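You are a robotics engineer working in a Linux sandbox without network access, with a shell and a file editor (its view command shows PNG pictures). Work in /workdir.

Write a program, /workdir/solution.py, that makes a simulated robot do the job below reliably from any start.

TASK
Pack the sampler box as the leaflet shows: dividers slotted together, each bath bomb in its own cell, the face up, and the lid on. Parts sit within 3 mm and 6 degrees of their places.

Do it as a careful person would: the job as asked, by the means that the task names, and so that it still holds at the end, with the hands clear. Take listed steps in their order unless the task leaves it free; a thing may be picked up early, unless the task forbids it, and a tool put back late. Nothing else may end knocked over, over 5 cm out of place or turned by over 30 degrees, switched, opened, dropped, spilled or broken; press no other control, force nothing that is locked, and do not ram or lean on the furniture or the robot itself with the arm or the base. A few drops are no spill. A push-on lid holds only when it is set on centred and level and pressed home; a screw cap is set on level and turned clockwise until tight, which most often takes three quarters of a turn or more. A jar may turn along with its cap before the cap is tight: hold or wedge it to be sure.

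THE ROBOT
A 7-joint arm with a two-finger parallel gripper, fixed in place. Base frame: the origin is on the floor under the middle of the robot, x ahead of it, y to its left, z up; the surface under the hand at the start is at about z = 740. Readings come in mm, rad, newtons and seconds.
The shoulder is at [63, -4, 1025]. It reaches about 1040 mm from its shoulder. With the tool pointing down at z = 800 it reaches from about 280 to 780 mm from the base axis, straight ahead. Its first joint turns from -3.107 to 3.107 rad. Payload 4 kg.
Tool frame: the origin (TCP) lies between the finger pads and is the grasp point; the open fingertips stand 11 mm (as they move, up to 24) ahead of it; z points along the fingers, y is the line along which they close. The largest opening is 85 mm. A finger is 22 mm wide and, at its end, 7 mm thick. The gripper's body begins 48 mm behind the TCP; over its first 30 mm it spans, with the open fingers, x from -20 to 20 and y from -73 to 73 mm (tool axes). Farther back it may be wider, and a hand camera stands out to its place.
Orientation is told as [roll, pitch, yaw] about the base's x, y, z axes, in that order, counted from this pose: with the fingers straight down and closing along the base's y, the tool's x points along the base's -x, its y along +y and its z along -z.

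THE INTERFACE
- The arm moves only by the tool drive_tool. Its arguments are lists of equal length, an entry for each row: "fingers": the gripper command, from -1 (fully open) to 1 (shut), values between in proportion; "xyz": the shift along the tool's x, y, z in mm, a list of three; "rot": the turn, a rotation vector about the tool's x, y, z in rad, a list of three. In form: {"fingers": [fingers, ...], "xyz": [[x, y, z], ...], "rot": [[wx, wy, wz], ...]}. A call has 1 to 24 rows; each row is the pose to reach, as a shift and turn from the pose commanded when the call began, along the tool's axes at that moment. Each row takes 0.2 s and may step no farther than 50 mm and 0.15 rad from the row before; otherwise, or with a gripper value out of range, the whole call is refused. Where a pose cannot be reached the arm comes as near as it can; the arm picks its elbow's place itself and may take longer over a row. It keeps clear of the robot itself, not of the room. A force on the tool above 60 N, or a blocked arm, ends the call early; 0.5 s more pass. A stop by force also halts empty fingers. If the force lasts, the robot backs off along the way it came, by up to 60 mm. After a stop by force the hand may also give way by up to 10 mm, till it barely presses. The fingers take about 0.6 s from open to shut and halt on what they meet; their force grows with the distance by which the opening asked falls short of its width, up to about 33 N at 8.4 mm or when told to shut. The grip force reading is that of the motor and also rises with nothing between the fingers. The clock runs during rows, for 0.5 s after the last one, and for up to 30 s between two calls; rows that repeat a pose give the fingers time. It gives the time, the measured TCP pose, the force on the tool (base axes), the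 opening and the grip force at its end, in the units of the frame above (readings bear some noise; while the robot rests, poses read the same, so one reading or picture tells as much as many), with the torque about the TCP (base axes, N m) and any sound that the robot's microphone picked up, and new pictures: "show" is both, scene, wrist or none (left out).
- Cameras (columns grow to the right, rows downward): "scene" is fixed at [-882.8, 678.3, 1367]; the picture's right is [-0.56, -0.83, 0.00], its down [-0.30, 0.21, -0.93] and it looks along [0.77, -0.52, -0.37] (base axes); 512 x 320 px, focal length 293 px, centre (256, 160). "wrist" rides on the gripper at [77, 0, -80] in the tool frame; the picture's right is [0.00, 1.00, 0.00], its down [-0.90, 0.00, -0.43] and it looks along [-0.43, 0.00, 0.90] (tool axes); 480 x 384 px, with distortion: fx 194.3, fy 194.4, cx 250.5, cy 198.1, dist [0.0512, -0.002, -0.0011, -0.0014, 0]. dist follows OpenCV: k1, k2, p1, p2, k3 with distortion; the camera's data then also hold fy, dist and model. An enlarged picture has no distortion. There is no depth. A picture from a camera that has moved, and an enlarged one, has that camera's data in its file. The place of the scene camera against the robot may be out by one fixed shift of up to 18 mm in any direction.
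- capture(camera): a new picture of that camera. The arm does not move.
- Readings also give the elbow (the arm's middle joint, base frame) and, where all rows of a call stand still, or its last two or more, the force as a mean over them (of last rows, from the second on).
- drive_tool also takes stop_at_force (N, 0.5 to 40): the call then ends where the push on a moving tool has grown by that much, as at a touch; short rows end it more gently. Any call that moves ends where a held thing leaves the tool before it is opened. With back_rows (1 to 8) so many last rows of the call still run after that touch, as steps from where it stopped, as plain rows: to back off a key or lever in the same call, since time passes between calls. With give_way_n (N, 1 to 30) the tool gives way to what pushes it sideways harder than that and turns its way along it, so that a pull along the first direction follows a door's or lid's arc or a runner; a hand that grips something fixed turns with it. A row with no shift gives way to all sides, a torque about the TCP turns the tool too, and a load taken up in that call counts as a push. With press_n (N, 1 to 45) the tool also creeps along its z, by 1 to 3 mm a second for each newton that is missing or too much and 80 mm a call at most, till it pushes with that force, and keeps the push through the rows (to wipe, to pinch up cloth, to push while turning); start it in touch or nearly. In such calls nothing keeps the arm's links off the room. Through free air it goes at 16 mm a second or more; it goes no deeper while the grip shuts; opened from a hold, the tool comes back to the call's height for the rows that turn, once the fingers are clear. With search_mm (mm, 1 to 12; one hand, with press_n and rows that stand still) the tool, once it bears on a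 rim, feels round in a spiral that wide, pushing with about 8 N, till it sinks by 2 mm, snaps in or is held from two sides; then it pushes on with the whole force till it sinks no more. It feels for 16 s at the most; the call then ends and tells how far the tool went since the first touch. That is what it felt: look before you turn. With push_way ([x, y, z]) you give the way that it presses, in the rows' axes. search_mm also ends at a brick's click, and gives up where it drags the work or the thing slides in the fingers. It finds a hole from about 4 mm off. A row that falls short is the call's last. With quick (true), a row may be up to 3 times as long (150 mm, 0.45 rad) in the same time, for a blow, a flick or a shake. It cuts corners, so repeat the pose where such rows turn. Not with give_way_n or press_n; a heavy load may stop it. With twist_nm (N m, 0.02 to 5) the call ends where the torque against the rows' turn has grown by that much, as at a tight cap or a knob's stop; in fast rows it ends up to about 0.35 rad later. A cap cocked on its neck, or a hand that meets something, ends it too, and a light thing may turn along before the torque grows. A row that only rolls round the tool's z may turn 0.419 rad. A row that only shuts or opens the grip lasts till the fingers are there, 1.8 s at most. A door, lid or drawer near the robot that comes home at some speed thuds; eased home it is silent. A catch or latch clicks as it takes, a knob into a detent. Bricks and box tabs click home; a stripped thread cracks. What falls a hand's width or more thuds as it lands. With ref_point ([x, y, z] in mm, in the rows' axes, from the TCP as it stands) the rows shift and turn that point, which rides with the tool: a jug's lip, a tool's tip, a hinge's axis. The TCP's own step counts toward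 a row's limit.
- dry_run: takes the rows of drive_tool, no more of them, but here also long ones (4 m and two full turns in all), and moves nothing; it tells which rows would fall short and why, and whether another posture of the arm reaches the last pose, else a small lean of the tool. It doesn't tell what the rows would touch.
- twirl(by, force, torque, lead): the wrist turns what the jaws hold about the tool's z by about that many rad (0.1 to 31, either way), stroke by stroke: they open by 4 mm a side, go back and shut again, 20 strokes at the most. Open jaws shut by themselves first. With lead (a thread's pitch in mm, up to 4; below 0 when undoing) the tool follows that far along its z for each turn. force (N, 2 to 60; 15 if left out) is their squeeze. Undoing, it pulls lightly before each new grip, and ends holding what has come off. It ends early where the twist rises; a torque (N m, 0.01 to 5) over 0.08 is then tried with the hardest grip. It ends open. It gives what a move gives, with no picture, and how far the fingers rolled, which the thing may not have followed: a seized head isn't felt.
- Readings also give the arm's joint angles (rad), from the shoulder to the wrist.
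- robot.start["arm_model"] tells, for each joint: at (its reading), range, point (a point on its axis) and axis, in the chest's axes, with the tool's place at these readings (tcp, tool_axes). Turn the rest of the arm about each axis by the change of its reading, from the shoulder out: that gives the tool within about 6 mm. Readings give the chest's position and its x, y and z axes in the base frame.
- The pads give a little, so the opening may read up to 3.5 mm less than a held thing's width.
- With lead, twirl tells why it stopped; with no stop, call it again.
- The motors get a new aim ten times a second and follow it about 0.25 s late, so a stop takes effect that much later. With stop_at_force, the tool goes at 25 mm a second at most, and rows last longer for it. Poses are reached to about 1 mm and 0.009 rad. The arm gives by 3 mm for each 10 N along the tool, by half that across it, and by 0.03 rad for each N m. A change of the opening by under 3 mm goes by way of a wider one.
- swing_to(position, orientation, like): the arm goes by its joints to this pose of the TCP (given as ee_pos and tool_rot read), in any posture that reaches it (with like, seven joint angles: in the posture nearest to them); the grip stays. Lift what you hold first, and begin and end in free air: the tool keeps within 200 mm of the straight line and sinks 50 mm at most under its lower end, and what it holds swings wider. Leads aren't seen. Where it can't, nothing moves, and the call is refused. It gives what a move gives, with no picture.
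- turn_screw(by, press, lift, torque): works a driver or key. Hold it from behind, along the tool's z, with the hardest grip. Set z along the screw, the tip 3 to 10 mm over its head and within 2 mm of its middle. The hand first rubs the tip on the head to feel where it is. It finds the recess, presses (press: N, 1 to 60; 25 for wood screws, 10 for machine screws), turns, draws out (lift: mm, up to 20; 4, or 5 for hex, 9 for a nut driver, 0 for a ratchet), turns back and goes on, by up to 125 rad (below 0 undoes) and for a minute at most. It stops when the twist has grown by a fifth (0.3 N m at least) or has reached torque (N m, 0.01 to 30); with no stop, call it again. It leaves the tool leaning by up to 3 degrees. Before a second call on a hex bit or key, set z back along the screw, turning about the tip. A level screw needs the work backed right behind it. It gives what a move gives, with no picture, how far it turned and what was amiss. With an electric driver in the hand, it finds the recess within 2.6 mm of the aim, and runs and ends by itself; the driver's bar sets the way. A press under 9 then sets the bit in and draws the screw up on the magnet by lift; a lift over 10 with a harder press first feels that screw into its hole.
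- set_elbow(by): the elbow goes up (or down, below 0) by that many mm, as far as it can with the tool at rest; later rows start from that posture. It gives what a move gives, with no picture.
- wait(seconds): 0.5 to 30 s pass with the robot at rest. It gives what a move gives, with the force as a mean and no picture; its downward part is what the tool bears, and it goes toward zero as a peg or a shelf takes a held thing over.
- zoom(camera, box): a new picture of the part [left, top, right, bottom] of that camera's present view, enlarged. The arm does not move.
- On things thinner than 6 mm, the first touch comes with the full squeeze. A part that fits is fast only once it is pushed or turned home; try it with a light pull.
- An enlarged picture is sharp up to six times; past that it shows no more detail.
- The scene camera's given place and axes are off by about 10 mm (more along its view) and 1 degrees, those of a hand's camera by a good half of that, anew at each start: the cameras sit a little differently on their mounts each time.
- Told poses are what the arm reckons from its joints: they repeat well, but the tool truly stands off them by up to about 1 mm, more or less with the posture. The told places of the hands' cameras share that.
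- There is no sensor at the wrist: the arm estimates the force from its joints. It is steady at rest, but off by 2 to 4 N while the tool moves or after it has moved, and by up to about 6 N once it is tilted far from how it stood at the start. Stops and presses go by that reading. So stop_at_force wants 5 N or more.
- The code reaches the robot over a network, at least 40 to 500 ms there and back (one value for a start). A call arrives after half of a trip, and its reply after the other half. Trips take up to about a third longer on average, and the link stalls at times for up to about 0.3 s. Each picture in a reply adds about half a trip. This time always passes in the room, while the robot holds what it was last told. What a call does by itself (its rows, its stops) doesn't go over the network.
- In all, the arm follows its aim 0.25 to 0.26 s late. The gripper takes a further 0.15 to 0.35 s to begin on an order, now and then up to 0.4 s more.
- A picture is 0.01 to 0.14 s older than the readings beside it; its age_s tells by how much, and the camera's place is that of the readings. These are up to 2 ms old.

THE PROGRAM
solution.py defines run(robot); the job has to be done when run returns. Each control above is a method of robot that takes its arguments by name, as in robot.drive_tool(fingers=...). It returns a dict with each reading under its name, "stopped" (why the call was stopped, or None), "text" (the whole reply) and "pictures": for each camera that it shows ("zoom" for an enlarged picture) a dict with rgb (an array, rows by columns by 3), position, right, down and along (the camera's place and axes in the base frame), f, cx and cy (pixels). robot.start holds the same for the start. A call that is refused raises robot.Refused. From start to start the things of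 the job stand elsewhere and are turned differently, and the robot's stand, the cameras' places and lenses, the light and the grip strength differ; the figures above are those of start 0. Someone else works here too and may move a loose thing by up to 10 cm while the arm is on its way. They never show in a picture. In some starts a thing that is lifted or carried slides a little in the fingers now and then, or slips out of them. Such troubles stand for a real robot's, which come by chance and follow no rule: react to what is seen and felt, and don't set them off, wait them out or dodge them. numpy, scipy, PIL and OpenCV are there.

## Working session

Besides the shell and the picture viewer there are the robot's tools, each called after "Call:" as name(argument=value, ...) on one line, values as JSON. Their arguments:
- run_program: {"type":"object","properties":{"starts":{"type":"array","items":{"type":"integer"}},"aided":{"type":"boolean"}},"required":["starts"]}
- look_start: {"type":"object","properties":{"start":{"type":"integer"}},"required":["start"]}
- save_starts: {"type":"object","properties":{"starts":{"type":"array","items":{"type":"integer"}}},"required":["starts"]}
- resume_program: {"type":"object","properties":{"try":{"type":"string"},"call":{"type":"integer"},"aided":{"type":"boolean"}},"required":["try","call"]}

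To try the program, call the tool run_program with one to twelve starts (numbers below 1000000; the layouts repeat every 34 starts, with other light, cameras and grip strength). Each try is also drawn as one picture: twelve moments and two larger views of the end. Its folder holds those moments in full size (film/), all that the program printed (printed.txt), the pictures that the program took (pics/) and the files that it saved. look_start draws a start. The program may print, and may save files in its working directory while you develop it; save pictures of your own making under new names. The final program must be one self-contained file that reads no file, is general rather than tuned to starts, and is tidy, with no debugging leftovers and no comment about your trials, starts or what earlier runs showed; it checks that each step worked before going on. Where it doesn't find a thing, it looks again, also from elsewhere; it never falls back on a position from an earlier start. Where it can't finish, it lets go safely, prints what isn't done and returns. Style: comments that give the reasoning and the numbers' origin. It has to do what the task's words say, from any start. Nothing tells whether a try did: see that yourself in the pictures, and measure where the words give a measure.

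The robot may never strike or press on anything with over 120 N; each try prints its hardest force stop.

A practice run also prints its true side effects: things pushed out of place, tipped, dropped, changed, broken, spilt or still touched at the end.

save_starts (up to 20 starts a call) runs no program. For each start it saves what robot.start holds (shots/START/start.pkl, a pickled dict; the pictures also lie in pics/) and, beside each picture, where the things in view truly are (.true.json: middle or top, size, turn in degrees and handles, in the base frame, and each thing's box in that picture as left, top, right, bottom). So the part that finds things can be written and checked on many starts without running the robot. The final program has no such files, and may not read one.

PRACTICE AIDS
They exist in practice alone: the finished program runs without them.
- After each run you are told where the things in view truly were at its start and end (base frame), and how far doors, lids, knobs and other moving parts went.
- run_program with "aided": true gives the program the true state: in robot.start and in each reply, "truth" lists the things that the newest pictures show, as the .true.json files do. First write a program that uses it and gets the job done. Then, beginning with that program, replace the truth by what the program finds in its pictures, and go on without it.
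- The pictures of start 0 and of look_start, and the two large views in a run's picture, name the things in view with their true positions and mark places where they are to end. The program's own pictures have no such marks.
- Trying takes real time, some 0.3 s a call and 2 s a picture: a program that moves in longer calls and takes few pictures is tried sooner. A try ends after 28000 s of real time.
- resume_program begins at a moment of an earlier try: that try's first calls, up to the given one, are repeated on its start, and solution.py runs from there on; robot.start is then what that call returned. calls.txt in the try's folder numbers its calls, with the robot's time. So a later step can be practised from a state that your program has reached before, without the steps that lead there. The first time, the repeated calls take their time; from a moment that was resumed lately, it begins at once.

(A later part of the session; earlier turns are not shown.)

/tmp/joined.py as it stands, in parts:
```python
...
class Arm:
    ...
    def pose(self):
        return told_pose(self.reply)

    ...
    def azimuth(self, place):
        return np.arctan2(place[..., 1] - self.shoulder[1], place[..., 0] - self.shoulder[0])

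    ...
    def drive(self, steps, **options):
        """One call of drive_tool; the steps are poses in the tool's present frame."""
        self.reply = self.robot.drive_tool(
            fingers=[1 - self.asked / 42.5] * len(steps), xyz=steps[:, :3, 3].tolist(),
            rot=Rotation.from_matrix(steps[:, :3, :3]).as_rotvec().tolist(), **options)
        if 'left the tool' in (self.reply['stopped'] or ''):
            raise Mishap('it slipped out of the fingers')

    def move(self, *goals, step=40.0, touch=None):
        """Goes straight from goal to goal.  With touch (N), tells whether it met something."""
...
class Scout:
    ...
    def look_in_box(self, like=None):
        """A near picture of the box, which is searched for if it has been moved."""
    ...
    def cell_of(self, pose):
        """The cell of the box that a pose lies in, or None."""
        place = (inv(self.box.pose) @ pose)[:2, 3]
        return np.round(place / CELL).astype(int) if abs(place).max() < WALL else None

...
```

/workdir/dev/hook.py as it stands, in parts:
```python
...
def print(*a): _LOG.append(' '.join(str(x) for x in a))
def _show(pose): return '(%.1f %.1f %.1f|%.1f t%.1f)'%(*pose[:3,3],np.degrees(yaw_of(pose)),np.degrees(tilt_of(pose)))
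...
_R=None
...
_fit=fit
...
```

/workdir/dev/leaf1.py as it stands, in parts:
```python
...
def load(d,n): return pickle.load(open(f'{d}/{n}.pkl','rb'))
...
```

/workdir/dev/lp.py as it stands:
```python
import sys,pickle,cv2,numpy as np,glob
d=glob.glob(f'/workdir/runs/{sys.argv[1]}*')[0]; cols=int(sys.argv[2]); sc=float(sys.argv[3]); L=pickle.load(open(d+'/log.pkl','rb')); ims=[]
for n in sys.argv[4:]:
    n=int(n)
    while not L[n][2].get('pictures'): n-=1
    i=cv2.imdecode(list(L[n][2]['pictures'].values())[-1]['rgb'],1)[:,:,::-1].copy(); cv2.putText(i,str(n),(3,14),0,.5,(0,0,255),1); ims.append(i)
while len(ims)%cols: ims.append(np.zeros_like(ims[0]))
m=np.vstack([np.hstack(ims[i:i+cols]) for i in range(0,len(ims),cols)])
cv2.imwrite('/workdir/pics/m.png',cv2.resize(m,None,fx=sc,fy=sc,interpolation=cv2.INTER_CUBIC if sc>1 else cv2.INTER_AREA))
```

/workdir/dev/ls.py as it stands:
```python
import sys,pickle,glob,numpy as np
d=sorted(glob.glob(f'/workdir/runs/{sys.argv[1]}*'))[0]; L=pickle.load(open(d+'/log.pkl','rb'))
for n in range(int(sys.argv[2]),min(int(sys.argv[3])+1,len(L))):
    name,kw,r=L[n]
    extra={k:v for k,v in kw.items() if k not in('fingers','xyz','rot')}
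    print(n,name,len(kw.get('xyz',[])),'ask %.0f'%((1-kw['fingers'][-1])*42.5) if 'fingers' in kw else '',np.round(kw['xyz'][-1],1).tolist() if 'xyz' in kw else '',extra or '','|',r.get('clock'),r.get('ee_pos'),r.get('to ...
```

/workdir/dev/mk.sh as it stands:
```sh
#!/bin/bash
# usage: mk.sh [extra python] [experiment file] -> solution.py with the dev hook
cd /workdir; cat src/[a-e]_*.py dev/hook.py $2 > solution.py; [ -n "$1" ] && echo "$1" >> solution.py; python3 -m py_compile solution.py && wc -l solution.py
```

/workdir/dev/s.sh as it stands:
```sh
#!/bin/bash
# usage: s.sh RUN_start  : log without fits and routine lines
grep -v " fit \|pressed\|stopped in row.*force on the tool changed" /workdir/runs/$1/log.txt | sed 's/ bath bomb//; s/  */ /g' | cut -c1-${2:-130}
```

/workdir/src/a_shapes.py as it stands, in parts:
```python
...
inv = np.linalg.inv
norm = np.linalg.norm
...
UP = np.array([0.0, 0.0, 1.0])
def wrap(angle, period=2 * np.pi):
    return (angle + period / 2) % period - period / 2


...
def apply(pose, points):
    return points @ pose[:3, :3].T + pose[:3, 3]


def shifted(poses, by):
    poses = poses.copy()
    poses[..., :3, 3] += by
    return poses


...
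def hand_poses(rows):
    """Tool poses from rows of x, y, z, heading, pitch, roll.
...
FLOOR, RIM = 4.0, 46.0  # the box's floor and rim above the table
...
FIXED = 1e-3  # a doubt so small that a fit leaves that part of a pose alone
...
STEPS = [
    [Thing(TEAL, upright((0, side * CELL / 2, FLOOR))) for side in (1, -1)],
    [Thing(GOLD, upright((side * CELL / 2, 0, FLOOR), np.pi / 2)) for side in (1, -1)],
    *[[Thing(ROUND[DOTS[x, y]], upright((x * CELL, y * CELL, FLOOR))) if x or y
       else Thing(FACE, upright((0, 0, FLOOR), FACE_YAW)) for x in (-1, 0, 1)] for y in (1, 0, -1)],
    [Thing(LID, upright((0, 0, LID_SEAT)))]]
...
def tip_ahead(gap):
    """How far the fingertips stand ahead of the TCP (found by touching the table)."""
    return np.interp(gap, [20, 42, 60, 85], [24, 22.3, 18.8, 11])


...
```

View /workdir/pics/m.png

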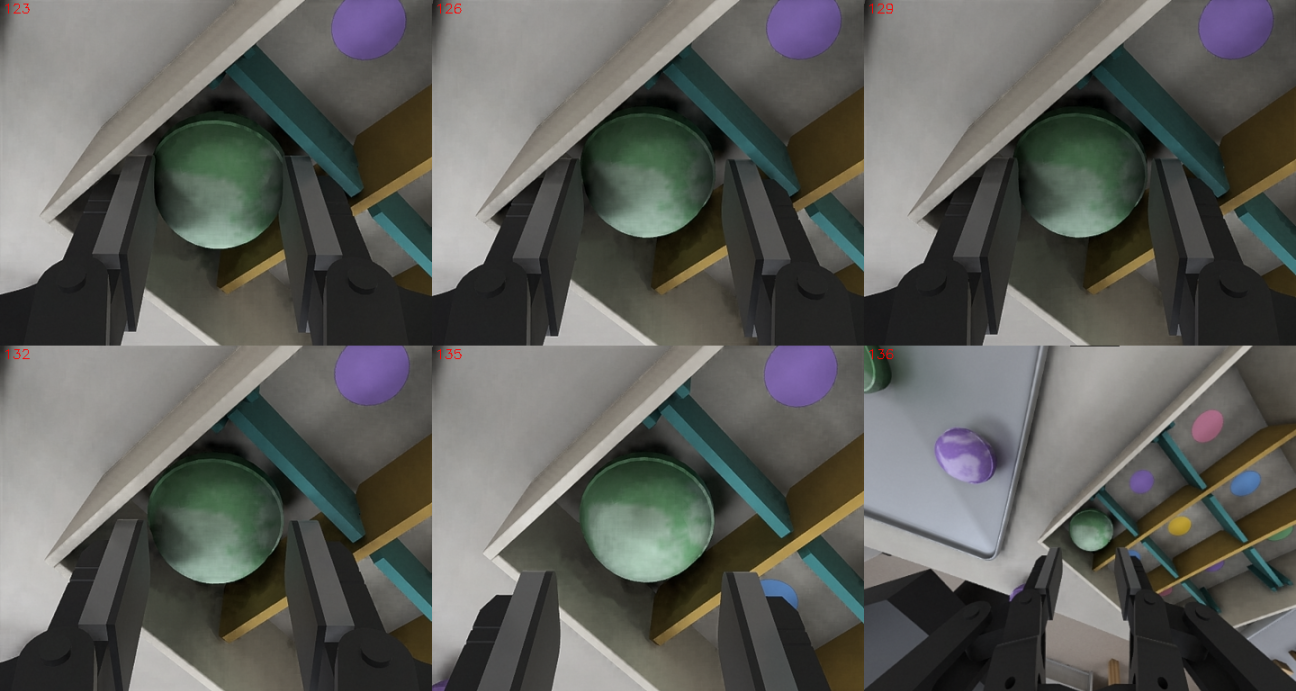

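```bash
cd /workdir && grep -h " off " runs/021*/log.txt | grep bomb | sed 's/ bath bomb//; s/err.*//; s/  */ /g' | tr '\n' ';'; echo; for s in 2 3 6 7 8; do echo == $s; dev/s.sh 021_start$s | grep -v "PACKED\| off \|let go\|picked" | uniq -c; done
```

```text
 off pink [-1 1] [2.4 3.7 0. ] ;pink: it lies 4.4 mm off its place; off green [1 1] [3.2 2.5 0.4] ;green: it lies 4.1 mm off its place; off blue [0 1] [-0.7 -0.2 0.8] ; off green [1 1] [ 1.7 -0.1 0.4] ; off pink [-1 1] [ 0.3 -0.6 1.3] ; off purple [-1 0] [0.1 1.7 0.9] ; off face [0 0] [-0.5 0.8 -1.2] yaw 4.5 ; off purple [1 0] [-0.1 0.5 0.4] ; off green [-1 -1] [-1.9 0.3 -0. ] ; off pink [ 1 -1] [ 1.3 -0.7 1.6] ; off blue [ 0 -1] [0.8 0.9 0.3] ; off blue [0 1] [1.1 0.2 1. ] ; off pink [-1 1] [-0.2 0.5 0.8] ; off green [1 1] [1.5 0.9 0.2] ; off purple [-1 0] [ 0.7 -0.5 0.5] ; off purple [1 0] [-0.6 -1. -0.4] ; off face [0 0] [-0.2 -0.9 -1.6] yaw 2.3 ; off blue [ 0 -1] [-0.3 0.3 0.7] ; off green [-1 -1] [-1. -0.4 0.9] ; off pink [ 1 -1] [ 2.5 -1.5 1.5] ;pink: it lies 2.9 mm off its place; off pink [ 1 -1] [-1. -0.5 0.4] ; off pink [-1 1] [-0.1 1.3 0.7] ; off blue [0 1] [-0.9 -0.1 1.2] ; off green [1 1] [2.3 1.9 0.6] ;green: it lies 3.0 mm off its place; off blue [0 1] [-0.2 -0.2 0.8] ; off green [1 1] [-2.1 0.5 1. ] ; off pink [-1 1] [-1. 0.5 0.5] ; off face [0 0] [-1.6 -0.6 -1.8] yaw 2.2 ; off purple [-1 0] [-1.3 1.1 -0.1] ; off purple [1 0] [ 2.2 -1.1 0.3] ; off blue [ 0 -1] [-0.4 1. 0.5] ; off green [-1 -1] [0.5 0.3 0.4] ; off pink [ 1 -1] [2.5 0.2 0.9] ; off pink [-1 1] [-0.4 -2. 0.8] ; off green [1 1] [-1. 0.4 0.6] ; off blue [0 1] [-1.1 -1.2 0.4] ; off face [0 0] [ 1.7 0.6 -1.4] yaw -1.0 ; off purple [-1 0] [-0.6 1.5 0.3] ; off purple [1 0] [ 0.4 -1.3 0.4] ; off green [-1 -1] [-0.5 0.9 0.8] ; off pink [ 1 -1]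 [-0.4 -0.4 0.5] ; off blue [ 0 -1] [-2.9 0.2 1.6] ;blue: it lies 2.9 mm off its place; off blue [ 0 -1] [3.8 0.5 1.2] ;blue: it lies 3.8 mm off its place; off pink [-1 1] [-2.2 1.3 0.5] ; off blue [0 1] [-1. 0.4 0.5] ; off green [1 1] [ 0.7 -3.4 1.3] ;green: it lies 3.5 mm off its place; off green [1 1] [1.1 2.1 1.4] ; off purple [-1 0] [-0.6 0.2 0.5] ; off face [0 0] [-1.4 -0.8 -1.4] yaw -6.4 ; off purple [1 0] [-0.5 -2.7 0.3] ;purple: it lies 2.7 mm off its place; off purple [1 0] [ 0.7 -0.8 0.3] ; off blue [ 0 -1] [-0.4 -0.3 0.5] ; off pink [ 1 -1] [0.4 1.5 1. ] ; off green [-1 -1] [-0.2 0.3 -0.3] ;
== 2
      1 bearings t=68 mount [ 3.2 -3.6 4.3] box (587.8 300.6 740.0|140.3 t0.0) leaflet (820.6 424.2 739.7|-48.1 t0.1) [('lid', 0.93, 775, 
      1  box moved [-1.1 -1.7] -0.5
      1  box moved [ 0.7 -1. ] -0.4
      1  [243] stopped in row 8: the held thing left the tool; the commande [573.8, 496.3, 847.4] [2.8, -2.1, 0.1] 27.2
      1 blue: it slipped out of the fingers
      1 The box is packed.
      1 calls 277 pictures 72 clock 632.5 cpu 41
== 3
      1 getting the bearings: the box is not where it was seen
      1 bearings t=136 mount [ 3.1 0.4 12. ] box (478.7 379.3 740.1|111.3 t0.0) leaflet (704.0 463.7 740.0|-46.9 t0.1) [('lid', 0.91, 673,
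      1  box moved [-0.1 -1.3] -0.0
      1  box moved [ 2.9 -1. ] 1.1
      1  box moved [-1.3 -0.8] 0.7
      1  box moved [-0. -1.7] -0.6
      4 lid: the arm fell short of a pose
      1 lid: it does not go in
      1  box moved [0.1 2. ] 0.2
     10 lid: the arm fell short of a pose
      1 Not done: lid
      1 calls 375 pictures 94 clock 810.9 cpu 46
== 6
      1 bearings t=68 mount [-4.2 -2.8 7.3] box (563.1 211.1 740.1|131.5 t0.0) leaflet (787.1 432.7 740.0|-42.7 t0.0) [('lid', 0.93, 811, 
      3 gold divider: the fingers met something on the way to it
      1  box moved [-3.2 -3.8] -0.1
      1  box moved [ 1. -0.9] -0.4
      1 The box is packed.
      1 calls 330 pictures 97 clock 667.8 cpu 51
== 7
      1 bearings t=63 mount [ 8.9 -4.6 -9. ] box (608.3 346.1 740.4|9.7 t0.0) leaflet (805.6 494.1 740.5|-47.4 t0.0) [('lid', 0.9, 799, 17
      1  box moved [-0. 1.8] -0.3
      1  box moved [-0.5 1.2] -1.7
      1 blue: it is no longer where it was seen
      1  box moved [1. 0.8] 0.3
      1  box moved [-1.3 -0.2] -0.4
      1  box moved [-1.9 -0.1] -0.4
      1  [287] stopped in row 4: the held thing left the tool; the commande [608.1, 297.1, 800.0] [-0.3, -2.5, 2.3] 26.4
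      1 blue: it slipped out of the fingers
      1  [297] stopped in row 4: the held thing left the tool; the commande [610.1, 296.7, 802.2] [-0.9, -2.0, 0.5] 26.4
      1 blue: it slipped out of the fingers
      1  [307] stopped in row 4: the held thing left the tool; the commande [612.7, 296.4, 801.5] [-2.4, -2.0, 0.7] 26.4
      1 blue: it slipped out of the fingers
      1  [316] stopped in row 3: the held thing left the tool; the commande [613.6, 294.5, 797.8] [-2.0, -2.7, 0.6] 27.5
      1 blue: it slipped out of the fingers
      1  [325] stopped in row 4: the held thing left the tool; the commande [612.8, 294.7, 804.9] [-2.1, -3.5, -0.3] 26.8
      1 blue: it slipped out of the fingers
      1  [334] stopped in row 4: the held thing left the tool; the commande [613.1, 294.9, 803.7] [-1.3, -2.7, 0.0] 26.8
      1 blue: it slipped out of the fingers
      1 Not done: blue, lid
      1 calls 336 pictures 91 clock 680.5 cpu 65
== 8
      1 bearings t=60 mount [1.4 0.3 2.1] box (532.2 376.8 739.8|143.7 t0.0) leaflet (660.6 653.3 739.8|-58.5 t0.1) [('lid', 0.94, 751, 21
      1 green: the fingers met something on the way to it
      1  box moved [ 0.2 -2. ] -0.4
      1  box moved [-0.7 -1. ] -0.4
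      1 purple: it is no longer where it was seen
      1  [228] stopped in row 3: the held thing left the tool; the commande [377.6, 752.0, 790.5] [0.3, -0.4, 0.9] 26.7
      1 purple: it slipped out of the fingers
      1  box moved [0.3 1.7] 0.8
      1  box moved [1.6 0.2] -0.4
      1  box moved [-0.8 -1.1] -0.2
     12 lid: the arm fell short of a pose
      1 The box is packed.
      1 calls 365 pictures 92 clock 679.1 cpu 53
```

```bash
cd /workdir && sed -n '/examine fit lid/,$p' runs/021_start3/log.txt | cut -c1-170 | head -30; n=$(grep -m1 "picked lid" runs/021_start3/log.txt | sed 's/.*\[\([0-9]*\)\].*/\1/'); python3 dev/ls.py 021_start3 $((n-1)) $((n+9)) | cut -c1-220; python3 - <<E
import pickle
L=pickle.load(open('runs/021_start3/log.pkl','rb'))
for k in ($n,$n+1,$n+2): print(L[k][2]['text'][:900]); print()
E
```

```text
    [310] examine fit lid (670.9 158.7 741.7|40.6 t0.0) moved [ 1.  -0.1 -2.3] share 0.54 err [ 0.9  1.7 -1.8] yaw -50.0 tilt 0
    [312] pick fit lid (670.8 158.6 742.0|40.6 t0.0) moved [-0.1 -0.1  0.3] share 0.54 err [ 0.8  1.6 -1.5] yaw -50.0 tilt 0
  [315] picked lid (670 158 815 h-4 p0 r-0) gap 40.3 q3 0.18
    [317] measure_held fit lid (486.0 384.5 810.8|112.1 t0.3) moved [ 0.3 -0.5 -0.6] share 0.68 err [-0.   1.6 -2.7] yaw 22.0 tilt 0
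lid: the arm fell short of a pose
lid: the arm fell short of a pose
    [323] measure_held fit lid (485.5 382.9 810.4|112.5 t0.9) moved [-0.1 -0.4  1.2] share 0.68 err [ 0.6  2.2 -2.2] yaw 22.0 tilt 1
lid: the arm fell short of a pose
lid: the arm fell short of a pose
    [329] measure_held fit lid (485.2 381.5 810.6|112.6 t0.8) moved [-1.1  0.6 -0.2] share 0.60 err [ 0.4  0.6 -1.9] yaw 22.0 tilt 1
      [331] stopped in row 11: the force on the tool changed by as much   [485.4, 382.6, 822.0] [0.2, 1.4, -1.5] 40.3
lid: it does not go in
  [334] let go (-277 -86 51 h-117 p2 r-1) part (-278.8 -86.3 3.8|-72.3 t0.7) gap 40.3
    [338] measure_box fit box (483.2 382.5 739.9|112.7 t0.0) moved [ 0.1  2.  -0.2] share 1.00 err [ 0.2  1.5 -0.1] yaw -68.0 tilt 0
  box moved [0.1 2. ] 0.2
    [340] examine fit lid (671.3 160.7 741.7|40.4 t0.0) moved [-0.2 -1.  -2.4] share 0.51 err [ 1.3  1.7 -1.8] yaw -50.0 tilt 0
    [342] pick fit lid (671.2 160.6 742.0|40.4 t0.0) moved [-0.1 -0.   0.3] share 0.51 err [ 1.3  1.6 -1.5] yaw -50.0 tilt 0
  [345] picked lid (671 161 814 h-5 p-0 r0) gap 40.3 q3 0.17
    [347] measure_held fit lid (483.1 382.8 810.4|112.8 t0.5) moved [ 0.4 -0.5 -0.5] share 0.69 err [-0.   1.9 -2.1] yaw 23.0 tilt 0
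lid: the arm fell short of a pose
lid: the arm fell short of a pose
    [353] measure_held fit lid (483.1 382.0 809.7|112.7 t1.0) moved [-0.4  0.3  0.2] share 0.70 err [ 0.3  2.3 -2.8] yaw 23.0 tilt 1
lid: the arm fell short of a pose
lid: the arm fell short of a pose
    [359] measure_held fit lid (483.6 383.0 810.3|112.6 t0.5) moved [ 0.   0.3 -0.3] share 0.69 err [ 0.5  2.1 -2.2] yaw 22.0 tilt 0
lid: the arm fell short of a pose
lid: the arm fell short of a pose
    [365] measure_held fit lid (483.5 382.2 809.5|113.1 t1.0) moved [-0.1 -0.1  0.3] share 0.70 err [ 0.6  2.6 -2. ] yaw 23.0 tilt 1
lid: the arm fell short of a pose
lid: the arm fell short of a pose
314 drive_tool 4 ask 0 [0.0, 0.0, 0.0]  | 691.9 [670.4, 158.4, 789.7] [0.004, 0.002, 3.065] F [-0.4, 0.5, -2.0] T [-0.07, -0.01, 0.01] gap 40.3 26.7 
315 drive_tool 5 ask 0 [0.0, 0.1, -25.0]  | 693.7 [670.5, 158.3, 814.7] [0.004, 0.002, 3.065] F [0.0, 0.5, -1.5] T [-0.08, 0.01, -0.11] gap 40.3 27.0 
316 drive_tool 15 ask 0 [-202.3, -209.5, -44.3]  | 697.6 [485.6, 383.4, 859.1] [-0.002, 0.007, -1.969] F [0.4, 0.2, -1.2] T [-0.14, 0.04, -0.03] gap 40.3 26.8 
317 capture 0   {'camera': 'wrist'} | None None None F None T None gap None None 
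318 drive_tool 3 ask 0 [-1.9, -0.2, 16.7]  | 699.6 [484.7, 381.0, 842.3] [-0.002, 0.007, -1.961] F [0.4, 0.6, -1.9] T [-0.23, 0.07, 0.06] gap 40.3 26.9 
319 drive_tool 12 ask 0 [0.6, -0.2, 28.9] {'stop_at_force': 8} | 702.8 [484.8, 382.3, 814.5] [-0.004, 0.008, -1.962] F [0.1, 1.0, 0.4] T [-0.33, 0.01, 0.11] gap 40.3 27.0 
320 drive_tool 8 ask 0 [-0.5, 0.1, 10.1] {'stop_at_force': 16} | 705.2 [484.8, 382.5, 812.9] [0.0, 0.012, -1.962] F [-2.9, -2.1, 13.9] T [-0.39, -0.17, 0.02] gap 40.3 26.5 
321 drive_tool 4 ask 0 [-0.3, 0.2, -29.5]  | 707.0 [484.6, 381.1, 833.1] [-0.014, 0.012, -1.96] F [-1.0, 0.4, -2.1] T [-0.06, -0.11, -0.08] gap 40.3 26.6 
322 drive_tool 4 ask 0 [1.0, -0.5, -25.3]  | 708.7 [485.1, 381.7, 857.5] [-0.009, 0.005, -1.96] F [0.4, -0.1, -1.1] T [-0.06, 0.06, -0.02] gap 40.3 26.8 
323 capture 0   {'camera': 'wrist'} | None None None F None T None gap None None 
324 drive_tool 3 ask 0 [-0.8, -0.4, 16.3]  | 710.6 [483.8, 381.4, 841.9] [-0.007, 0.026, -1.96] F [-0.1, 0.2, -1.3] T [-0.05, -0.02, -0.04] gap 40.3 26.4 
clock: 693.7
ee_pos: [670.5, 158.3, 814.7]
tool_rot: [0.004, 0.002, 3.065]
force: [0.0, 0.5, -1.5]
torque: [-0.08, 0.01, -0.11]
finger_gap: 40.3
grip_force: 27.0
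joint angles: [0.33, 0.972, 0.176, 1.058, -0.157, 1.124, -0.239]
elbow: [391.0, 108.1, 1260.9]
joints allow a turn about the tool's z of: [3.142, -3.84]
chest position: [-0.0, 0.2, 1024.8]
chest axes: [[1.0, 0.0, 0.0], [0.0, 1.0, 0.0], [0.0, 0.0, 1.0]]

clock: 697.6
ee_pos: [485.6, 383.4, 859.1]
tool_rot: [-0.002, 0.007, -1.969]
force: [0.4, 0.2, -1.2]
mean force: [0.2, 0.52, -0.83]
torque: [-0.14, 0.04, -0.03]
finger_gap: 40.3
grip_force: 26.8
joint angles: [0.658, 0.791, -0.134, 1.297, 0.105, 1.056, 0.37]
elbow: [299.0, 177.9, 1320.9]
joints allow a turn about the tool's z of: [4.014, -3.142]
chest position: [-0.0, 0.2, 1024.8]
chest axes: [[1.0, 0.0, 0.0], [0.0, 1.0, 0.0], [0.0, 0.0, 1.0]]

taken
```

```bash
cd /workdir && grep -B5 -A1 "gold divider: the fingers" runs/021_start6/log.txt | cut -c1-170 | head -40; grep -B6 -A3 "fingers met" runs/021_start8/log.txt | cut -c1-170;  grep -B7 -A7 "slipped" runs/021_start8/log.txt runs/021_start2/log.txt -h | cut -c1-170
```

```text
  off gold divider [0 0] [ 0.  -0.6  0.9]  err [0.8 0.3 0.1] yaw 41.0 tilt 0
[84] t=190 PACKED gold divider
    [86] examine fit gold divider (720.7 10.5 744.0|135.5 t0.0) moved [-0.1  0.6 -0. ] share 1.00 err [0.7 0.5 0. ] yaw -44.0 tilt 0
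    [88] pick fit gold divider (720.8 10.4 744.0|135.5 t0.0) moved [-0.2 -0.  -0. ] share 0.99 err [0.8 0.4 0. ] yaw -44.0 tilt 0
      [89] stopped in row 10: the force on the tool changed by as much   [720.7, 11.3, 789.1] [-1.6, -0.1, 1.1] 18.0
gold divider: the fingers met something on the way to it
    [92] examine fit gold divider (721.5 9.7 744.0|135.6 t0.0) moved [-1.  0. -0.] share 0.99 err [ 1.5 -0.3  0. ] yaw -44.0 tilt 0
    [94] pick fit gold divider (720.5 10.7 744.0|135.6 t0.0) moved [ 1.4  0.  -0. ] share 0.97 err [ 0.5  0.7 -0. ] yaw -44.0 tilt 0
      [95] stopped in row 9: the force on the tool changed by as much a  [721.7, 11.7, 789.3] [-0.9, -1.3, 0.7] 18.0
gold divider: the fingers met something on the way to it
    [98] examine fit gold divider (720.6 10.9 744.0|135.5 t0.0) moved [ 0.1 -0.3 -0. ] share 0.99 err [0.6 0.9 0. ] yaw -44.0 tilt 0
    [100] pick fit gold divider (720.6 10.7 743.8|135.5 t0.0) moved [-0.1  0.1 -0.2] share 0.99 err [ 0.6  0.7 -0.2] yaw -44.0 tilt 0
      [101] stopped in row 9: the force on the tool changed by as much a  [720.5, 10.9, 788.7] [-0.2, -0.6, 1.9] 18.0
gold divider: the fingers met something on the way to it
    [113] find_leaflet fit leaflet (787.8 431.8 740.6|-42.3 t0.0) moved [ 2.1 -1.1  0.6] share 0.46 
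    [153] fault fit green bath bomb (455.5 369.2 745.1|143.2 t0.0) moved [ 0.7 -3.4  1.3] share 0.93 err [-0.5  0.2  1.1] yaw 14.0 tilt 0
  off green bath bomb [1 1] [ 0.7 -3.4  1.3]  err [-2.  -2.9 -0.2] yaw 14.0 tilt 0
green bath bomb: it lies 3.5 mm off its place
    [157] examine fit green bath bomb (455.3 369.1 744.1|0.0 t0.0) moved [-0.2 -0.1  2.3] share 1.00 err [-0.7  0.1  0.1] yaw 14.0 tilt 0
    [159] pick fit green bath bomb (455.4 369.1 744.5|-0.0 t0.0) moved [ 0.1 -0.   0.4] share 0.86 err [-0.6  0.1  0.5] yaw 14.0 tilt 0
      [160] stopped in row 8: the force on the tool changed by as much a  [456.1, 369.9, 800.4] [0.3, -0.5, 0.2] 38.4
green bath bomb: the fingers met something on the way to it
    [164] examine fit green bath bomb (456.5 370.5 744.1|-0.0 t0.0) moved [-1.9  1.4  2.3] share 0.94 err [-0.5  0.5  0.1] yaw 14.0 tilt 0
    [166] pick fit green bath bomb (456.4 370.4 744.5|-0.0 t0.0) moved [-0.  -0.1  0.4] share 0.79 err [-0.6  0.4  0.5] yaw 14.0 tilt 0
  [169] picked green bath bomb (456 370 833 h105 p0 r-15) gap 31.3 q3 -0.10
    [221] measure_box fit box (535.4 379.1 739.8|142.4 t0.0) moved [-0.1 -0.3 -0.1] share 1.00 err [ 0.4  0.1 -0.2] yaw -38.0 tilt 0
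    [221] fault fit face bath bomb (536.4 380.4 742.5|-157.6 t0.0) moved [-1.4 -0.8 -1.4] share 1.00 err [-0.6  0.4 -2. ] yaw -103.0 tilt 0
  off face bath bomb [0 0] [-1.4 -0.8 -1.4] yaw -6.4 err [-1.6 -0.9 -0.7] yaw -103.0 tilt 0
[221] t=424 PACKED face bath bomb
    [223] examine fit purple bath bomb (383.2 762.0 739.4|0.0 t0.0) moved [-1.7 -2.  -2.5] share 1.00 err [ 0.2  0.  -0.6] yaw 118.0 tilt 0
    [225] pick fit purple bath bomb (383.1 761.9 739.9|0.0 t0.0) moved [-0.1 -0.2  0.5] share 1.00 err [ 0.1 -0.1 -0.1] yaw 118.0 tilt 0
      [228] stopped in row 3: the held thing left the tool; the commande  [377.6, 752.0, 790.5] [0.3, -0.4, 0.9] 26.7
purple bath bomb: it slipped out of the fingers
    [232] examine fit purple bath bomb (386.7 766.4 739.4|-0.0 t0.0) moved [ 4.4  0.4 -2.5] share 1.00 err [-0.3  0.4 -0.6] yaw 107.0 tilt 0
    [234] pick fit purple bath bomb (386.7 766.4 739.4|0.0 t0.0) moved [-0.  -0.   0.1] share 1.00 err [-0.3  0.4 -0.6] yaw 107.0 tilt 0
  [237] picked purple bath bomb (382 759 797 h60 p20 r-0) gap 32.5 q3 -0.04
    [240] measure_held fit purple bath bomb (491.6 414.2 807.1|-97.3 t0.1) moved [0.3 0.3 0.1] share 0.96 err [-0.3  0.2 -0.9] yaw 12.0 tilt 5
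    [240] measure_box fit box (535.4 379.1 739.7|142.4 t0.0) moved [ 0.  -0.  -0.2] share 0.92 err [ 0.4  0.1 -0.3] yaw -38.0 tilt 0
  [242] let go (66 -1 52 h-180 p21 r-0) part (56.1 -0.6 8.5|120.3 t0.5) gap 32.5
    [247] measure_box fit box (535.2 379.3 739.5|142.4 t0.0) moved [ 0.2 -0.  -0.4] share 1.00 err [ 0.2  0.3 -0.5] yaw -38.0 tilt 0
--
    [235] fault fit pink bath bomb (584.3 384.7 745.6|138.6 t0.0) moved [ 1.3 -0.7  1.6] share 1.00 err [-0.7  0.7  1.6] yaw -160.0 tilt 0
  off pink bath bomb [ 1 -1] [ 1.3 -0.7  1.6]  err [-0.2 -0.7  0. ] yaw -160.0 tilt 0
[235] t=542 PACKED pink bath bomb
    [237] examine fit blue bath bomb (547.3 595.0 739.6|0.0 t0.0) moved [-2.8 -1.1 -2.4] share 1.00 err [ 0.3  1.  -0.4] yaw 156.0 tilt 0
    [239] pick fit blue bath bomb (547.2 595.0 739.9|-0.0 t0.0) moved [-0.1  0.   0.2] share 1.00 err [ 0.2  1.  -0.1] yaw 156.0 tilt 0
  [242] picked blue bath bomb (544 592 798 h45 p10 r0) gap 35.6 q3 -0.02
      [243] stopped in row 8: the held thing left the tool; the commande  [573.8, 496.3, 847.4] [2.8, -2.1, 0.1] 27.2
blue bath bomb: it slipped out of the fingers
    [247] examine fit blue bath bomb (546.3 595.3 739.5|0.0 t0.0) moved [-4.4 -0.6 -2.5] share 1.00 err [ 0.3  1.3 -0.5] yaw 153.0 tilt 0
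    [249] pick fit blue bath bomb (546.3 595.2 740.0|0.0 t0.0) moved [ 0.  -0.1  0.5] share 1.00 err [ 0.3  1.2 -0. ] yaw 153.0 tilt 0
  [252] picked blue bath bomb (543 592 797 h45 p10 r0) gap 35.6 q3 -0.03
    [254] measure_held fit blue bath bomb (627.3 346.2 809.5|3.6 t0.2) moved [-0.5  0.3 -0. ] share 0.93 err [0.3 1.3 0.5] yaw 156.0 tilt 1
    [254] measure_box fit box (589.5 303.5 739.9|138.6 t0.0) moved [ 0.3  0.1 -0.1] share 1.00 err [-0.5  0.5 -0.1] yaw 139.0 tilt 0
  [256] let go (-0 -52 52 h-90 p10 r0) part (0.4 -56.7 9.1|-134.9 t0.2) gap 35.6
    [261] measure_box fit box (589.7 303.3 739.7|138.5 t0.0) moved [-0.3  0.  -0.3] share 1.00 err [-0.3  0.3 -0.3] yaw 139.0 tilt 0
```

```bash
cd /workdir && python3 dev/ls.py 021_start6 87 90 | cut -c1-220; grep -A12 "find_leaflet" runs/021_start6/log.txt | tail -12 | cut -c1-170; python3 - <<E
import pickle
L=pickle.load(open('runs/021_start6/log.pkl','rb'))
for k in (87,89,95): print(L[k][2]['text'][:700]); print()
E
python3 dev/lp.py 021_start6 2 1.2 86 88
```

```text
87 drive_tool 6 ask 18 [61.5, -3.3, 75.5]  | 197.7 [720.8, 9.9, 817.5] [0.002, 0.0, 2.36] F [1.6, 0.6, 0.6] T [-0.08, 0.14, 0.04] gap 18.0 0.1 
88 zoom 0   {'camera': 'wrist', 'box': [98, 59, 415, 313]} | None None None F None T None gap None None 
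89 drive_tool 10 ask 18 [-0.3, -0.4, 35.5] {'stop_at_force': 8} | 200.9 [720.7, 11.3, 789.1] [-0.002, 0.003, 2.369] F [-1.6, -0.1, 1.1] T [-0.03, -0.13, 0.0] gap 18.0 0.1 stopped in row 10: the force on the tool
90 drive_tool 4 ask 18 [0.6, 0.5, -27.9]  | 202.4 [721.0, 10.5, 816.9] [-0.002, 0.003, 2.369] F [0.0, -1.2, -2.1] T [0.12, -0.02, -0.11] gap 18.0 0.0 
    [312] measure_box fit box (571.1 215.0 739.9|130.1 t0.0) moved [ 0.1 -0.1 -0.2] share 1.00 err [ 1.1  1.  -0.1] yaw -50.0 tilt 0
    [315] examine fit lid (815.1 69.7 741.9|44.5 t0.0) moved [-0.1 -1.7 -2.2] share 0.51 err [ 1.1  0.7 -1.6] yaw -45.0 tilt 0
    [318] pick fit lid (815.0 69.6 742.0|44.5 t0.0) moved [-0.1 -0.   0.2] share 0.51 err [ 1.   0.6 -1.5] yaw -45.0 tilt 0
  [321] picked lid (812 70 815 h-1 p9 r0) gap 40.5 q3 0.08
    [323] measure_held fit lid (571.0 214.9 809.6|40.4 t1.2) moved [ 0.7 -0.3  0.3] share 0.68 err [ 1.4  0.8 -1.9] yaw -50.0 tilt 0
      [326] stopped in row 8: the force on the tool changed by as much a  [565.9, 215.0, 814.0] [-0.8, -0.4, 2.7] 40.5
  [326] let go (3 4 74 h-136 p11 r-0) part (-0.4 -0.0 26.1|-90.1 t0.4) gap 40.5
    [330] fault fit lid (570.0 215.0 766.0|129.7 t0.3) moved [ 0.7  0.8 -2. ] share 0.53 err [ 0.9 -0.  -1.5] yaw -50.0 tilt 0
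  off lid [0 0] [ 0.7  0.8 -2. ]  err [ 2.1 -0.   0.6] yaw -50.0 tilt 0
[330] t=668 PACKED lid
The box is packed.
calls 330 pictures 97 clock 667.8 cpu 51
clock: 197.7
ee_pos: [720.8, 9.9, 817.5]
tool_rot: [0.002, 0.0, 2.36]
force: [1.6, 0.6, 0.6]
torque: [-0.08, 0.14, 0.04]
finger_gap: 18.0
grip_force: 0.1
joint angles: [0.08, 1.051, 0.182, 0.871, -0.164, 1.232, -0.716]
elbow: [425.0, 23.8, 1233.0]
joints allow a turn about the tool's z of: [2.618, -4.189]
chest position: [0.0, -0.0, 1024.8]
chest axes: [[1.0, 0.0, 0.0], [0.0, 1.0, 0.0], [0.0, 0.0, 1.0]]

clock: 200.9
ee_pos: [720.7, 11.3, 789.1]
tool_rot: [-0.002, 0.003, 2.369]
force: [-1.6, -0.1, 1.1]
torque: [-0.03, -0.13, 0.0]
finger_gap: 18.0
grip_force: 0.1
joint angles: [0.082, 1.08, 0.176, 0.902, -0.166, 1.168, -0.705]
elbow: [431.0, 24.9, 1222.1]
joints allow a turn about the tool's z of: [2.618, -4.189]
chest position: [0.0, -0.0, 1024.8]
chest axes: [[1.0, 0.0, 0.0], [0.0, 1.0, 0.0], [0.0, 0.0, 1.0]]
stopped in row 10: the force on the tool changed by as much as was asked; the commanded pose now lies on the row's line, as far along as the tool got

clock: 210.3
ee_pos: [721.7, 11.7, 789.3]
tool_rot: [-0.005, 0.0, 2.372]
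force: [-0.9, -1.3, 0.7]
torque: [0.18, -0.2, 0.03]
finger_gap: 18.0
grip_force: 0.1
joint angles: [0.077, 1.082, 0.171, 0.897, -0.169, 1.169, -0.7]
elbow: [430.9, 22.9, 1221.1]
joints allow a turn about the tool's z of: [2.618, -4.189]
chest position: [0.0, -0.0, 1024.8]
chest axes: [[1.0, 0.0, 0.0], [0.0, 1.0, 0.0], [0.0, 0.0, 1.0]]
stopped in row 9: the force on the tool changed by as much as was asked; the commanded pose now lies on the row's line, as far along as the tool got
```

View /workdir/pics/m.png

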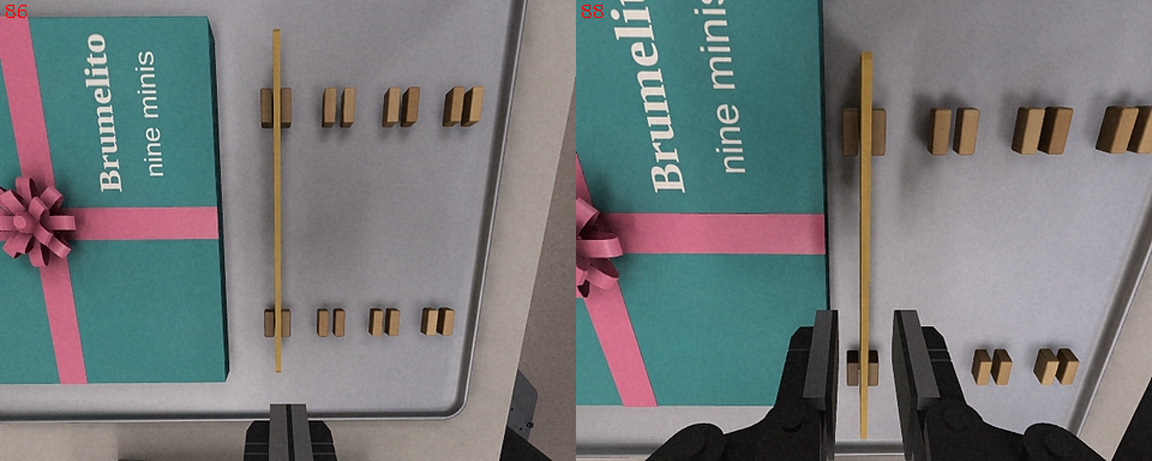

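```bash
cd /workdir && sed -n '/\[101\] stopped/,/PACKED/p' runs/021_start6/log.txt | cut -c1-170; for s in 0 1 2 3 4 6 7 8; do cat runs/021_start$s/printed.txt | tail -1; ls runs/021_start$s | tr '\n' ' '; done | head -3
```

```text
      [101] stopped in row 9: the force on the tool changed by as much a  [720.5, 10.9, 788.7] [-0.2, -0.6, 1.9] 18.0
gold divider: the fingers met something on the way to it
    [113] find_leaflet fit leaflet (787.8 431.8 740.6|-42.3 t0.0) moved [ 2.1 -1.1  0.6] share 0.46 
    [115] measure_box fit box (565.4 212.4 739.9|130.6 t0.0) moved [-0.4  0.1 -0.2] share 1.00 err [ 1.4  0.4 -0.1] yaw -49.0 tilt 0
    [118] examine fit gold divider (720.7 10.8 744.1|135.6 t0.0) moved [ 0.1  0.4 -0. ] share 0.97 err [0.7 0.8 0.1] yaw -44.0 tilt 0
    [120] pick fit gold divider (720.9 10.4 744.1|135.5 t0.0) moved [-0.4  0.1  0.1] share 0.95 err [0.9 0.5 0.1] yaw -44.0 tilt 0
  [123] picked gold divider (718 14 820 h-44 p10 r0) gap 2.9 q3 0.09
    [125] measure_held fit gold divider (584.6 191.2 806.4|-139.6 t0.1) moved [-1.5  0.3  0.1] share 1.00 err [1.6 0.2 0.4] yaw 40.0 tilt 0
    [125] measure_box fit box (565.3 212.4 740.0|130.6 t0.0) moved [ 0.   0.1 -0.1] share 1.00 err [ 1.3  0.4 -0. ] yaw -49.0 tilt 0
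      [127] stopped in row 18: the force on the tool changed by as much   [579.7, 187.9, 783.4] [0.4, -0.3, 1.8] 2.9
  [127] let go (-28 5 43 h-90 p10 r0) part (-28.1 -0.8 4.3|89.7 t0.1) gap 2.9
  pressed -0.6
    [135] measure_box fit box (565.4 212.6 740.0|130.6 t0.0) moved [ 0.1 -0.2 -0.1] share 1.00 err [ 1.4  0.6 -0. ] yaw -49.0 tilt 0
    [135] fault fit gold divider (584.1 190.9 745.2|-139.6 t0.0) moved [-0.1  0.3  1.2] share 0.93 err [ 1.1 -0.1  1.2] yaw 40.0 tilt 0
  off gold divider [0 0] [-0.1  0.3  1.2]  err [0.8 0.1 0.1] yaw 40.0 tilt 0
[135] t=286 PACKED gold divider
calls 186 pictures 58 clock 361.5 cpu 40
calls.txt film film.png log.pkl log.txt pics printed.txt solution.py states.pkl calls 175 pictures 52 clock 344.7 cpu 41
calls.txt film film.png log.pkl log.txt pics printed.txt solution.py states.pkl calls 277 pictures 72 clock 632.5 cpu 41
```

```bash
cd /workdir && cat > dev/x4.py <<'E'

def _meas(p,spot,tag):
    pic=p.look_in_box()
    q,sq=_fit([pic],spot.kind,p.box.pose@spot.pose,(5,5,1,FIXED,FIXED,FIXED),(8,6,4,2.5,1.5))
    T=[t for t in _R.truth if 'bath bomb' in t['name'] and 'pan' not in t['name']]; t=min(T,key=lambda t:norm(np.array(t['centre'])[:2]-q[:2,3]))
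    print(tag,'[%d]'%_R.n,'box',_show(p.box.pose),'bomb',(inv(p.box.pose@spot.pose)@q)[:3,3].round(1),'%.2f'%sq,t['centre'],t.get('tilt'))
    return q
def _drag(p,spot,q,to,gap,deep,press=None):
    arm=p.arm; e=apply(p.box.pose@spot.pose,np.r_[to,0.])-q[:3,3]; e[2]=0
    h=np.arctan2(e[1],e[0])+np.pi/2; az=arm.azimuth(q[:3,3]); h=az+wrap(h-az,np.pi)
    z=p.table+FLOOR+17+np.sqrt(19**2-gap**2/4)+tip_ahead(gap)
    T=hand_poses([*q[:2,3],z,h,0,0])[0]
    arm.asked=gap; arm.move(shifted(T,25*UP)); p.way_back=arm.pose
    arm.move(shifted(T,4*UP),shifted(T,-4*UP),step=2,touch=6)
    at=arm.pose; print('   touch dz %.1f'%(at[2,3]-z),(at[:2,3]-T[:2,3]).round(1),arm.reply['force'],arm.gap,'want',(p.box.pose[:3,:3].T@e).round(1))
    if press:
        arm.drive(inv(at)@np.array([at,at]+[shifted(at,e*k/4) for k in (1,2,3,4,4,4)]),press_n=press)
    else:
        a=shifted(at,-deep*UP)
        arm.drive(inv(at)@np.array([a,a]+[shifted(a,e*k/4) for k in (1,2,3,4,4,4)]))
    print('   after',(p.box.pose[:3,:3].T@(arm.pose-at)[:3,3]).round(1),arm.reply['force'],arm.gap)
    arm.drive(inv(arm.pose)@np.array([shifted(arm.pose,k*UP) for k in (4,10,25,25)]))
def EXPERIMENT(p):
    spot=STEPS[2][2]; p.loose=[t for t in p.loose if p.cell_of(t.pose) is None]
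    q=_meas(p,spot,'start')
    for to,gap,deep,press in (((0,0),16,1,None),((3,-3),16,0,None),((0,0),16,2,None),((0,4),22,1,None),((0,0),22,1,None),((-4,0),16,0,4),((0,0),16,0,4),((5,5),12,1,None),((0,0),12,1,None)):
        _drag(p,spot,q,to,gap,deep,press); q=_meas(p,spot,str((to,gap,deep,press)))
E
sed -i 's/builtins.print(.*/builtins.print("\\n".join([l[:170] for l in _LOG if (EXPERIMENT and " fit " not in l and "stopped in" not in l) or not l.startswith((" ","[","bearings"))][-(70 if EXPERIMENT else 6):]))/' dev/hook.py; dev/mk.sh "RESUME=('021_start1',128)" dev/x4.py
```

```text
1583 solution.py
```

Call:
resume_program(try="021_start1", call=128, aided=true)

```text
start 1: the program ran to its end; ended at 380 s after 60 calls; force stops 0; side effects: none; picture: runs/024_start1/film.png
truly, at the start (base frame, mm): sampler box middle [548.0, 206.0, 763.0], turned 112.0 degrees; card divider middle [663.0, -66.0, 758.0], turned -45.0 degrees; card divider middle [686.0, -42.0, 758.0], turned -45.0 degrees; card divider middle [709.0, -19.0, 758.0], turned -45.0 degrees; card divider middle [733.0, 4.0, 758.0], turned -45.0 degrees; mini bath bomb middle [472.0, 438.0, 762.0], turned 122.0 degrees; mini bath bomb middle [238.0, 546.0, 758.0], turned -61.0 degrees; mini bath bomb middle [373.0, 402.0, 762.0], turned 54.0 degrees; mini bath bomb middle [368.0, 171.0, 758.0], turned -129.0 degrees; mini face bath bomb middle [438.0, 515.0, 755.0], turned -17.0 degrees; mini bath bomb middle [407.0, 327.0, 762.0], turned 104.0 degrees; mini bath bomb middle [140.0, 483.0, 758.0], turned 144.0 degrees; mini bath bomb middle [673.0, 309.0, 758.0], turned -153.0 degrees; mini bath bomb middle [432.0, 639.0, 758.0], turned 137.0 degrees; sampler lid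 middle [820.0, 91.0, 765.0], turned -45.0 degrees
truly, at the end (base frame, mm): sampler box middle [551.0, 207.0, 763.0], turned 113.0 degrees; card divider middle [525.0, 196.0, 758.0], turned 113.0 degrees; card divider middle [577.0, 218.0, 758.0], turned -67.0 degrees; card divider middle [540.0, 233.0, 758.0], turned 23.0 degrees; card divider middle [562.0, 181.0, 758.0], turned 23.0 degrees; mini bath bomb middle [472.0, 438.0, 762.0], turned 122.0 degrees; mini bath bomb middle [238.0, 546.0, 758.0], turned -61.0 degrees; mini bath bomb middle [373.0, 402.0, 762.0], turned 54.0 degrees; mini bath bomb middle [368.0, 171.0, 758.0], turned -129.0 degrees; mini face bath bomb middle [438.0, 515.0, 755.0], turned -17.0 degrees; mini bath bomb middle [407.0, 327.0, 762.0], turned 104.0 degrees; mini bath bomb middle [472.0, 240.0, 762.0], turned 139.0 degrees; mini bath bomb middle [673.0, 309.0, 758.0], turned -153.0 degrees; mini bath bomb middle [432.0, 639.0, 758.0], turned 137.0 degrees; sampler lid middle [830.0, 65.0, 765.0], turned -45.0 degrees; divider pan middle [769.0, 41.0, 747.0], turned -45.0 degrees
start [130] box (551.1 208.4 740.2|113.2 t0.0) bomb [2.9 2.5 0.8] 0.79 [474.0, 238.0, 762.0] 0
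   touch dz -1.5 [ 1.  -0.4] [-1.6, -1.4, 0.8] 16.0 want [-2.9 -2.5  0. ]
   after [-2.2 -2.2 -0.2] [-3.0, -0.5, 0.4] 16.4
((0, 0), 16, 1, None) [136] box (551.2 208.6 740.2|113.2 t0.0) bomb [1.5 0.8 0.7] 0.79 [476.0, 238.0, 762.0] 0
   touch dz -1.4 [0.4 0.2] [-1.9, -1.1, 1.0] 16.0 want [ 1.5 -3.8  0. ]
   after [ 1.4 -3.8  0.6] [-1.2, -1.8, 2.4] 16.4
((3, -3), 16, 0, None) [143] box (551.4 208.2 740.2|113.1 t0.0) bomb [ 0.9 -2.   1. ] 0.79 [478.0, 239.0, 762.0] 0
   touch dz -1.5 [0.2 0.2] [1.5, -0.5, 2.9] 16.0 want [-0.9  2.   0. ]
   after [-1.3  1.2 -0.2] [0.9, 1.1, 5.2] 16.4
((0, 0), 16, 2, None) [149] box (551.6 208.5 740.2|113.2 t0.0) bomb [0.2 0.5 0.7] 0.71 [476.0, 238.0, 762.0] 0
   touch dz -1.0 [ 0.1 -0.1] [-0.5, -0.3, 1.0] 21.8 want [-0.2  3.5  0. ]
   after [-0.3  3.4 -0.5] [0.5, 1.3, 2.8] 22.2
((0, 4), 22, 1, None) [157] box (550.9 208.4 740.2|113.3 t0.0) bomb [1.3 2.7 0.9] 0.90 [474.0, 237.0, 762.0] 0
   touch dz -2.2 [0.  0.7] [-0.1, -0.9, 3.5] 22.2 want [-1.3 -2.7  0. ]
   after [-0.3 -1.9 -0.2] [-4.0, -1.2, 6.0] 22.2
((0, 0), 22, 1, None) [163] box (551.3 208.2 740.2|113.3 t0.0) bomb [0.9 1.2 0.7] 0.86 [476.0, 237.0, 762.0] 0
   touch dz -2.0 [0.2 0.3] [-2.2, -0.7, 5.0] 16.4 want [-4.9 -1.2  0. ]
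   after [-4.5 -1.1  0.1] [-1.9, -0.3, 3.0] 16.4
((-4, 0), 16, 0, 4) [169] box (551.4 208.3 740.2|113.3 t0.0) bomb [-3.3  0.1  0.1] 0.90 [478.0, 234.0, 762.0] 0
   touch dz -2.1 [ 0.7 -0.4] [-0.6, -1.7, 2.9] 16.0 want [ 3.3 -0.1  0. ]
   after [ 2.6 -0.3  0.1] [0.2, -2.8, 3.4] 16.4
((0, 0), 16, 0, 4) [176] box (551.3 208.2 740.2|113.3 t0.0) bomb [-1.7 -0.4  1. ] 0.90 [478.0, 236.0, 762.0] 0
   touch dz -1.4 [ 0.  -0.1] [1.7, -1.2, 2.7] 12.1 want [6.7 5.4 0. ]
   after [6.8 4.5 0. ] [-1.0, 1.1, 2.2] 12.1
((5, 5), 12, 1, None) [182] box (551.2 208.5 740.2|113.3 t0.0) bomb [5.9 4.5 0.4] 0.71 [471.0, 240.0, 762.0] 0
   touch dz -0.4 [0.7 0.7] [-0.7, 0.2, 0.6] 12.1 want [-5.9 -4.5  0. ]
   after [-5.4 -4.4  0.4] [-0.6, -1.4, 2.8] 12.5
((0, 0), 12, 1, None) [188] box (551.4 208.4 740.2|113.3 t0.0) bomb [5.7 4.2 0.5] 0.71 [472.0, 240.0, 762.0] 0
calls 188 pictures 10 clock 379.4 cpu 3
```

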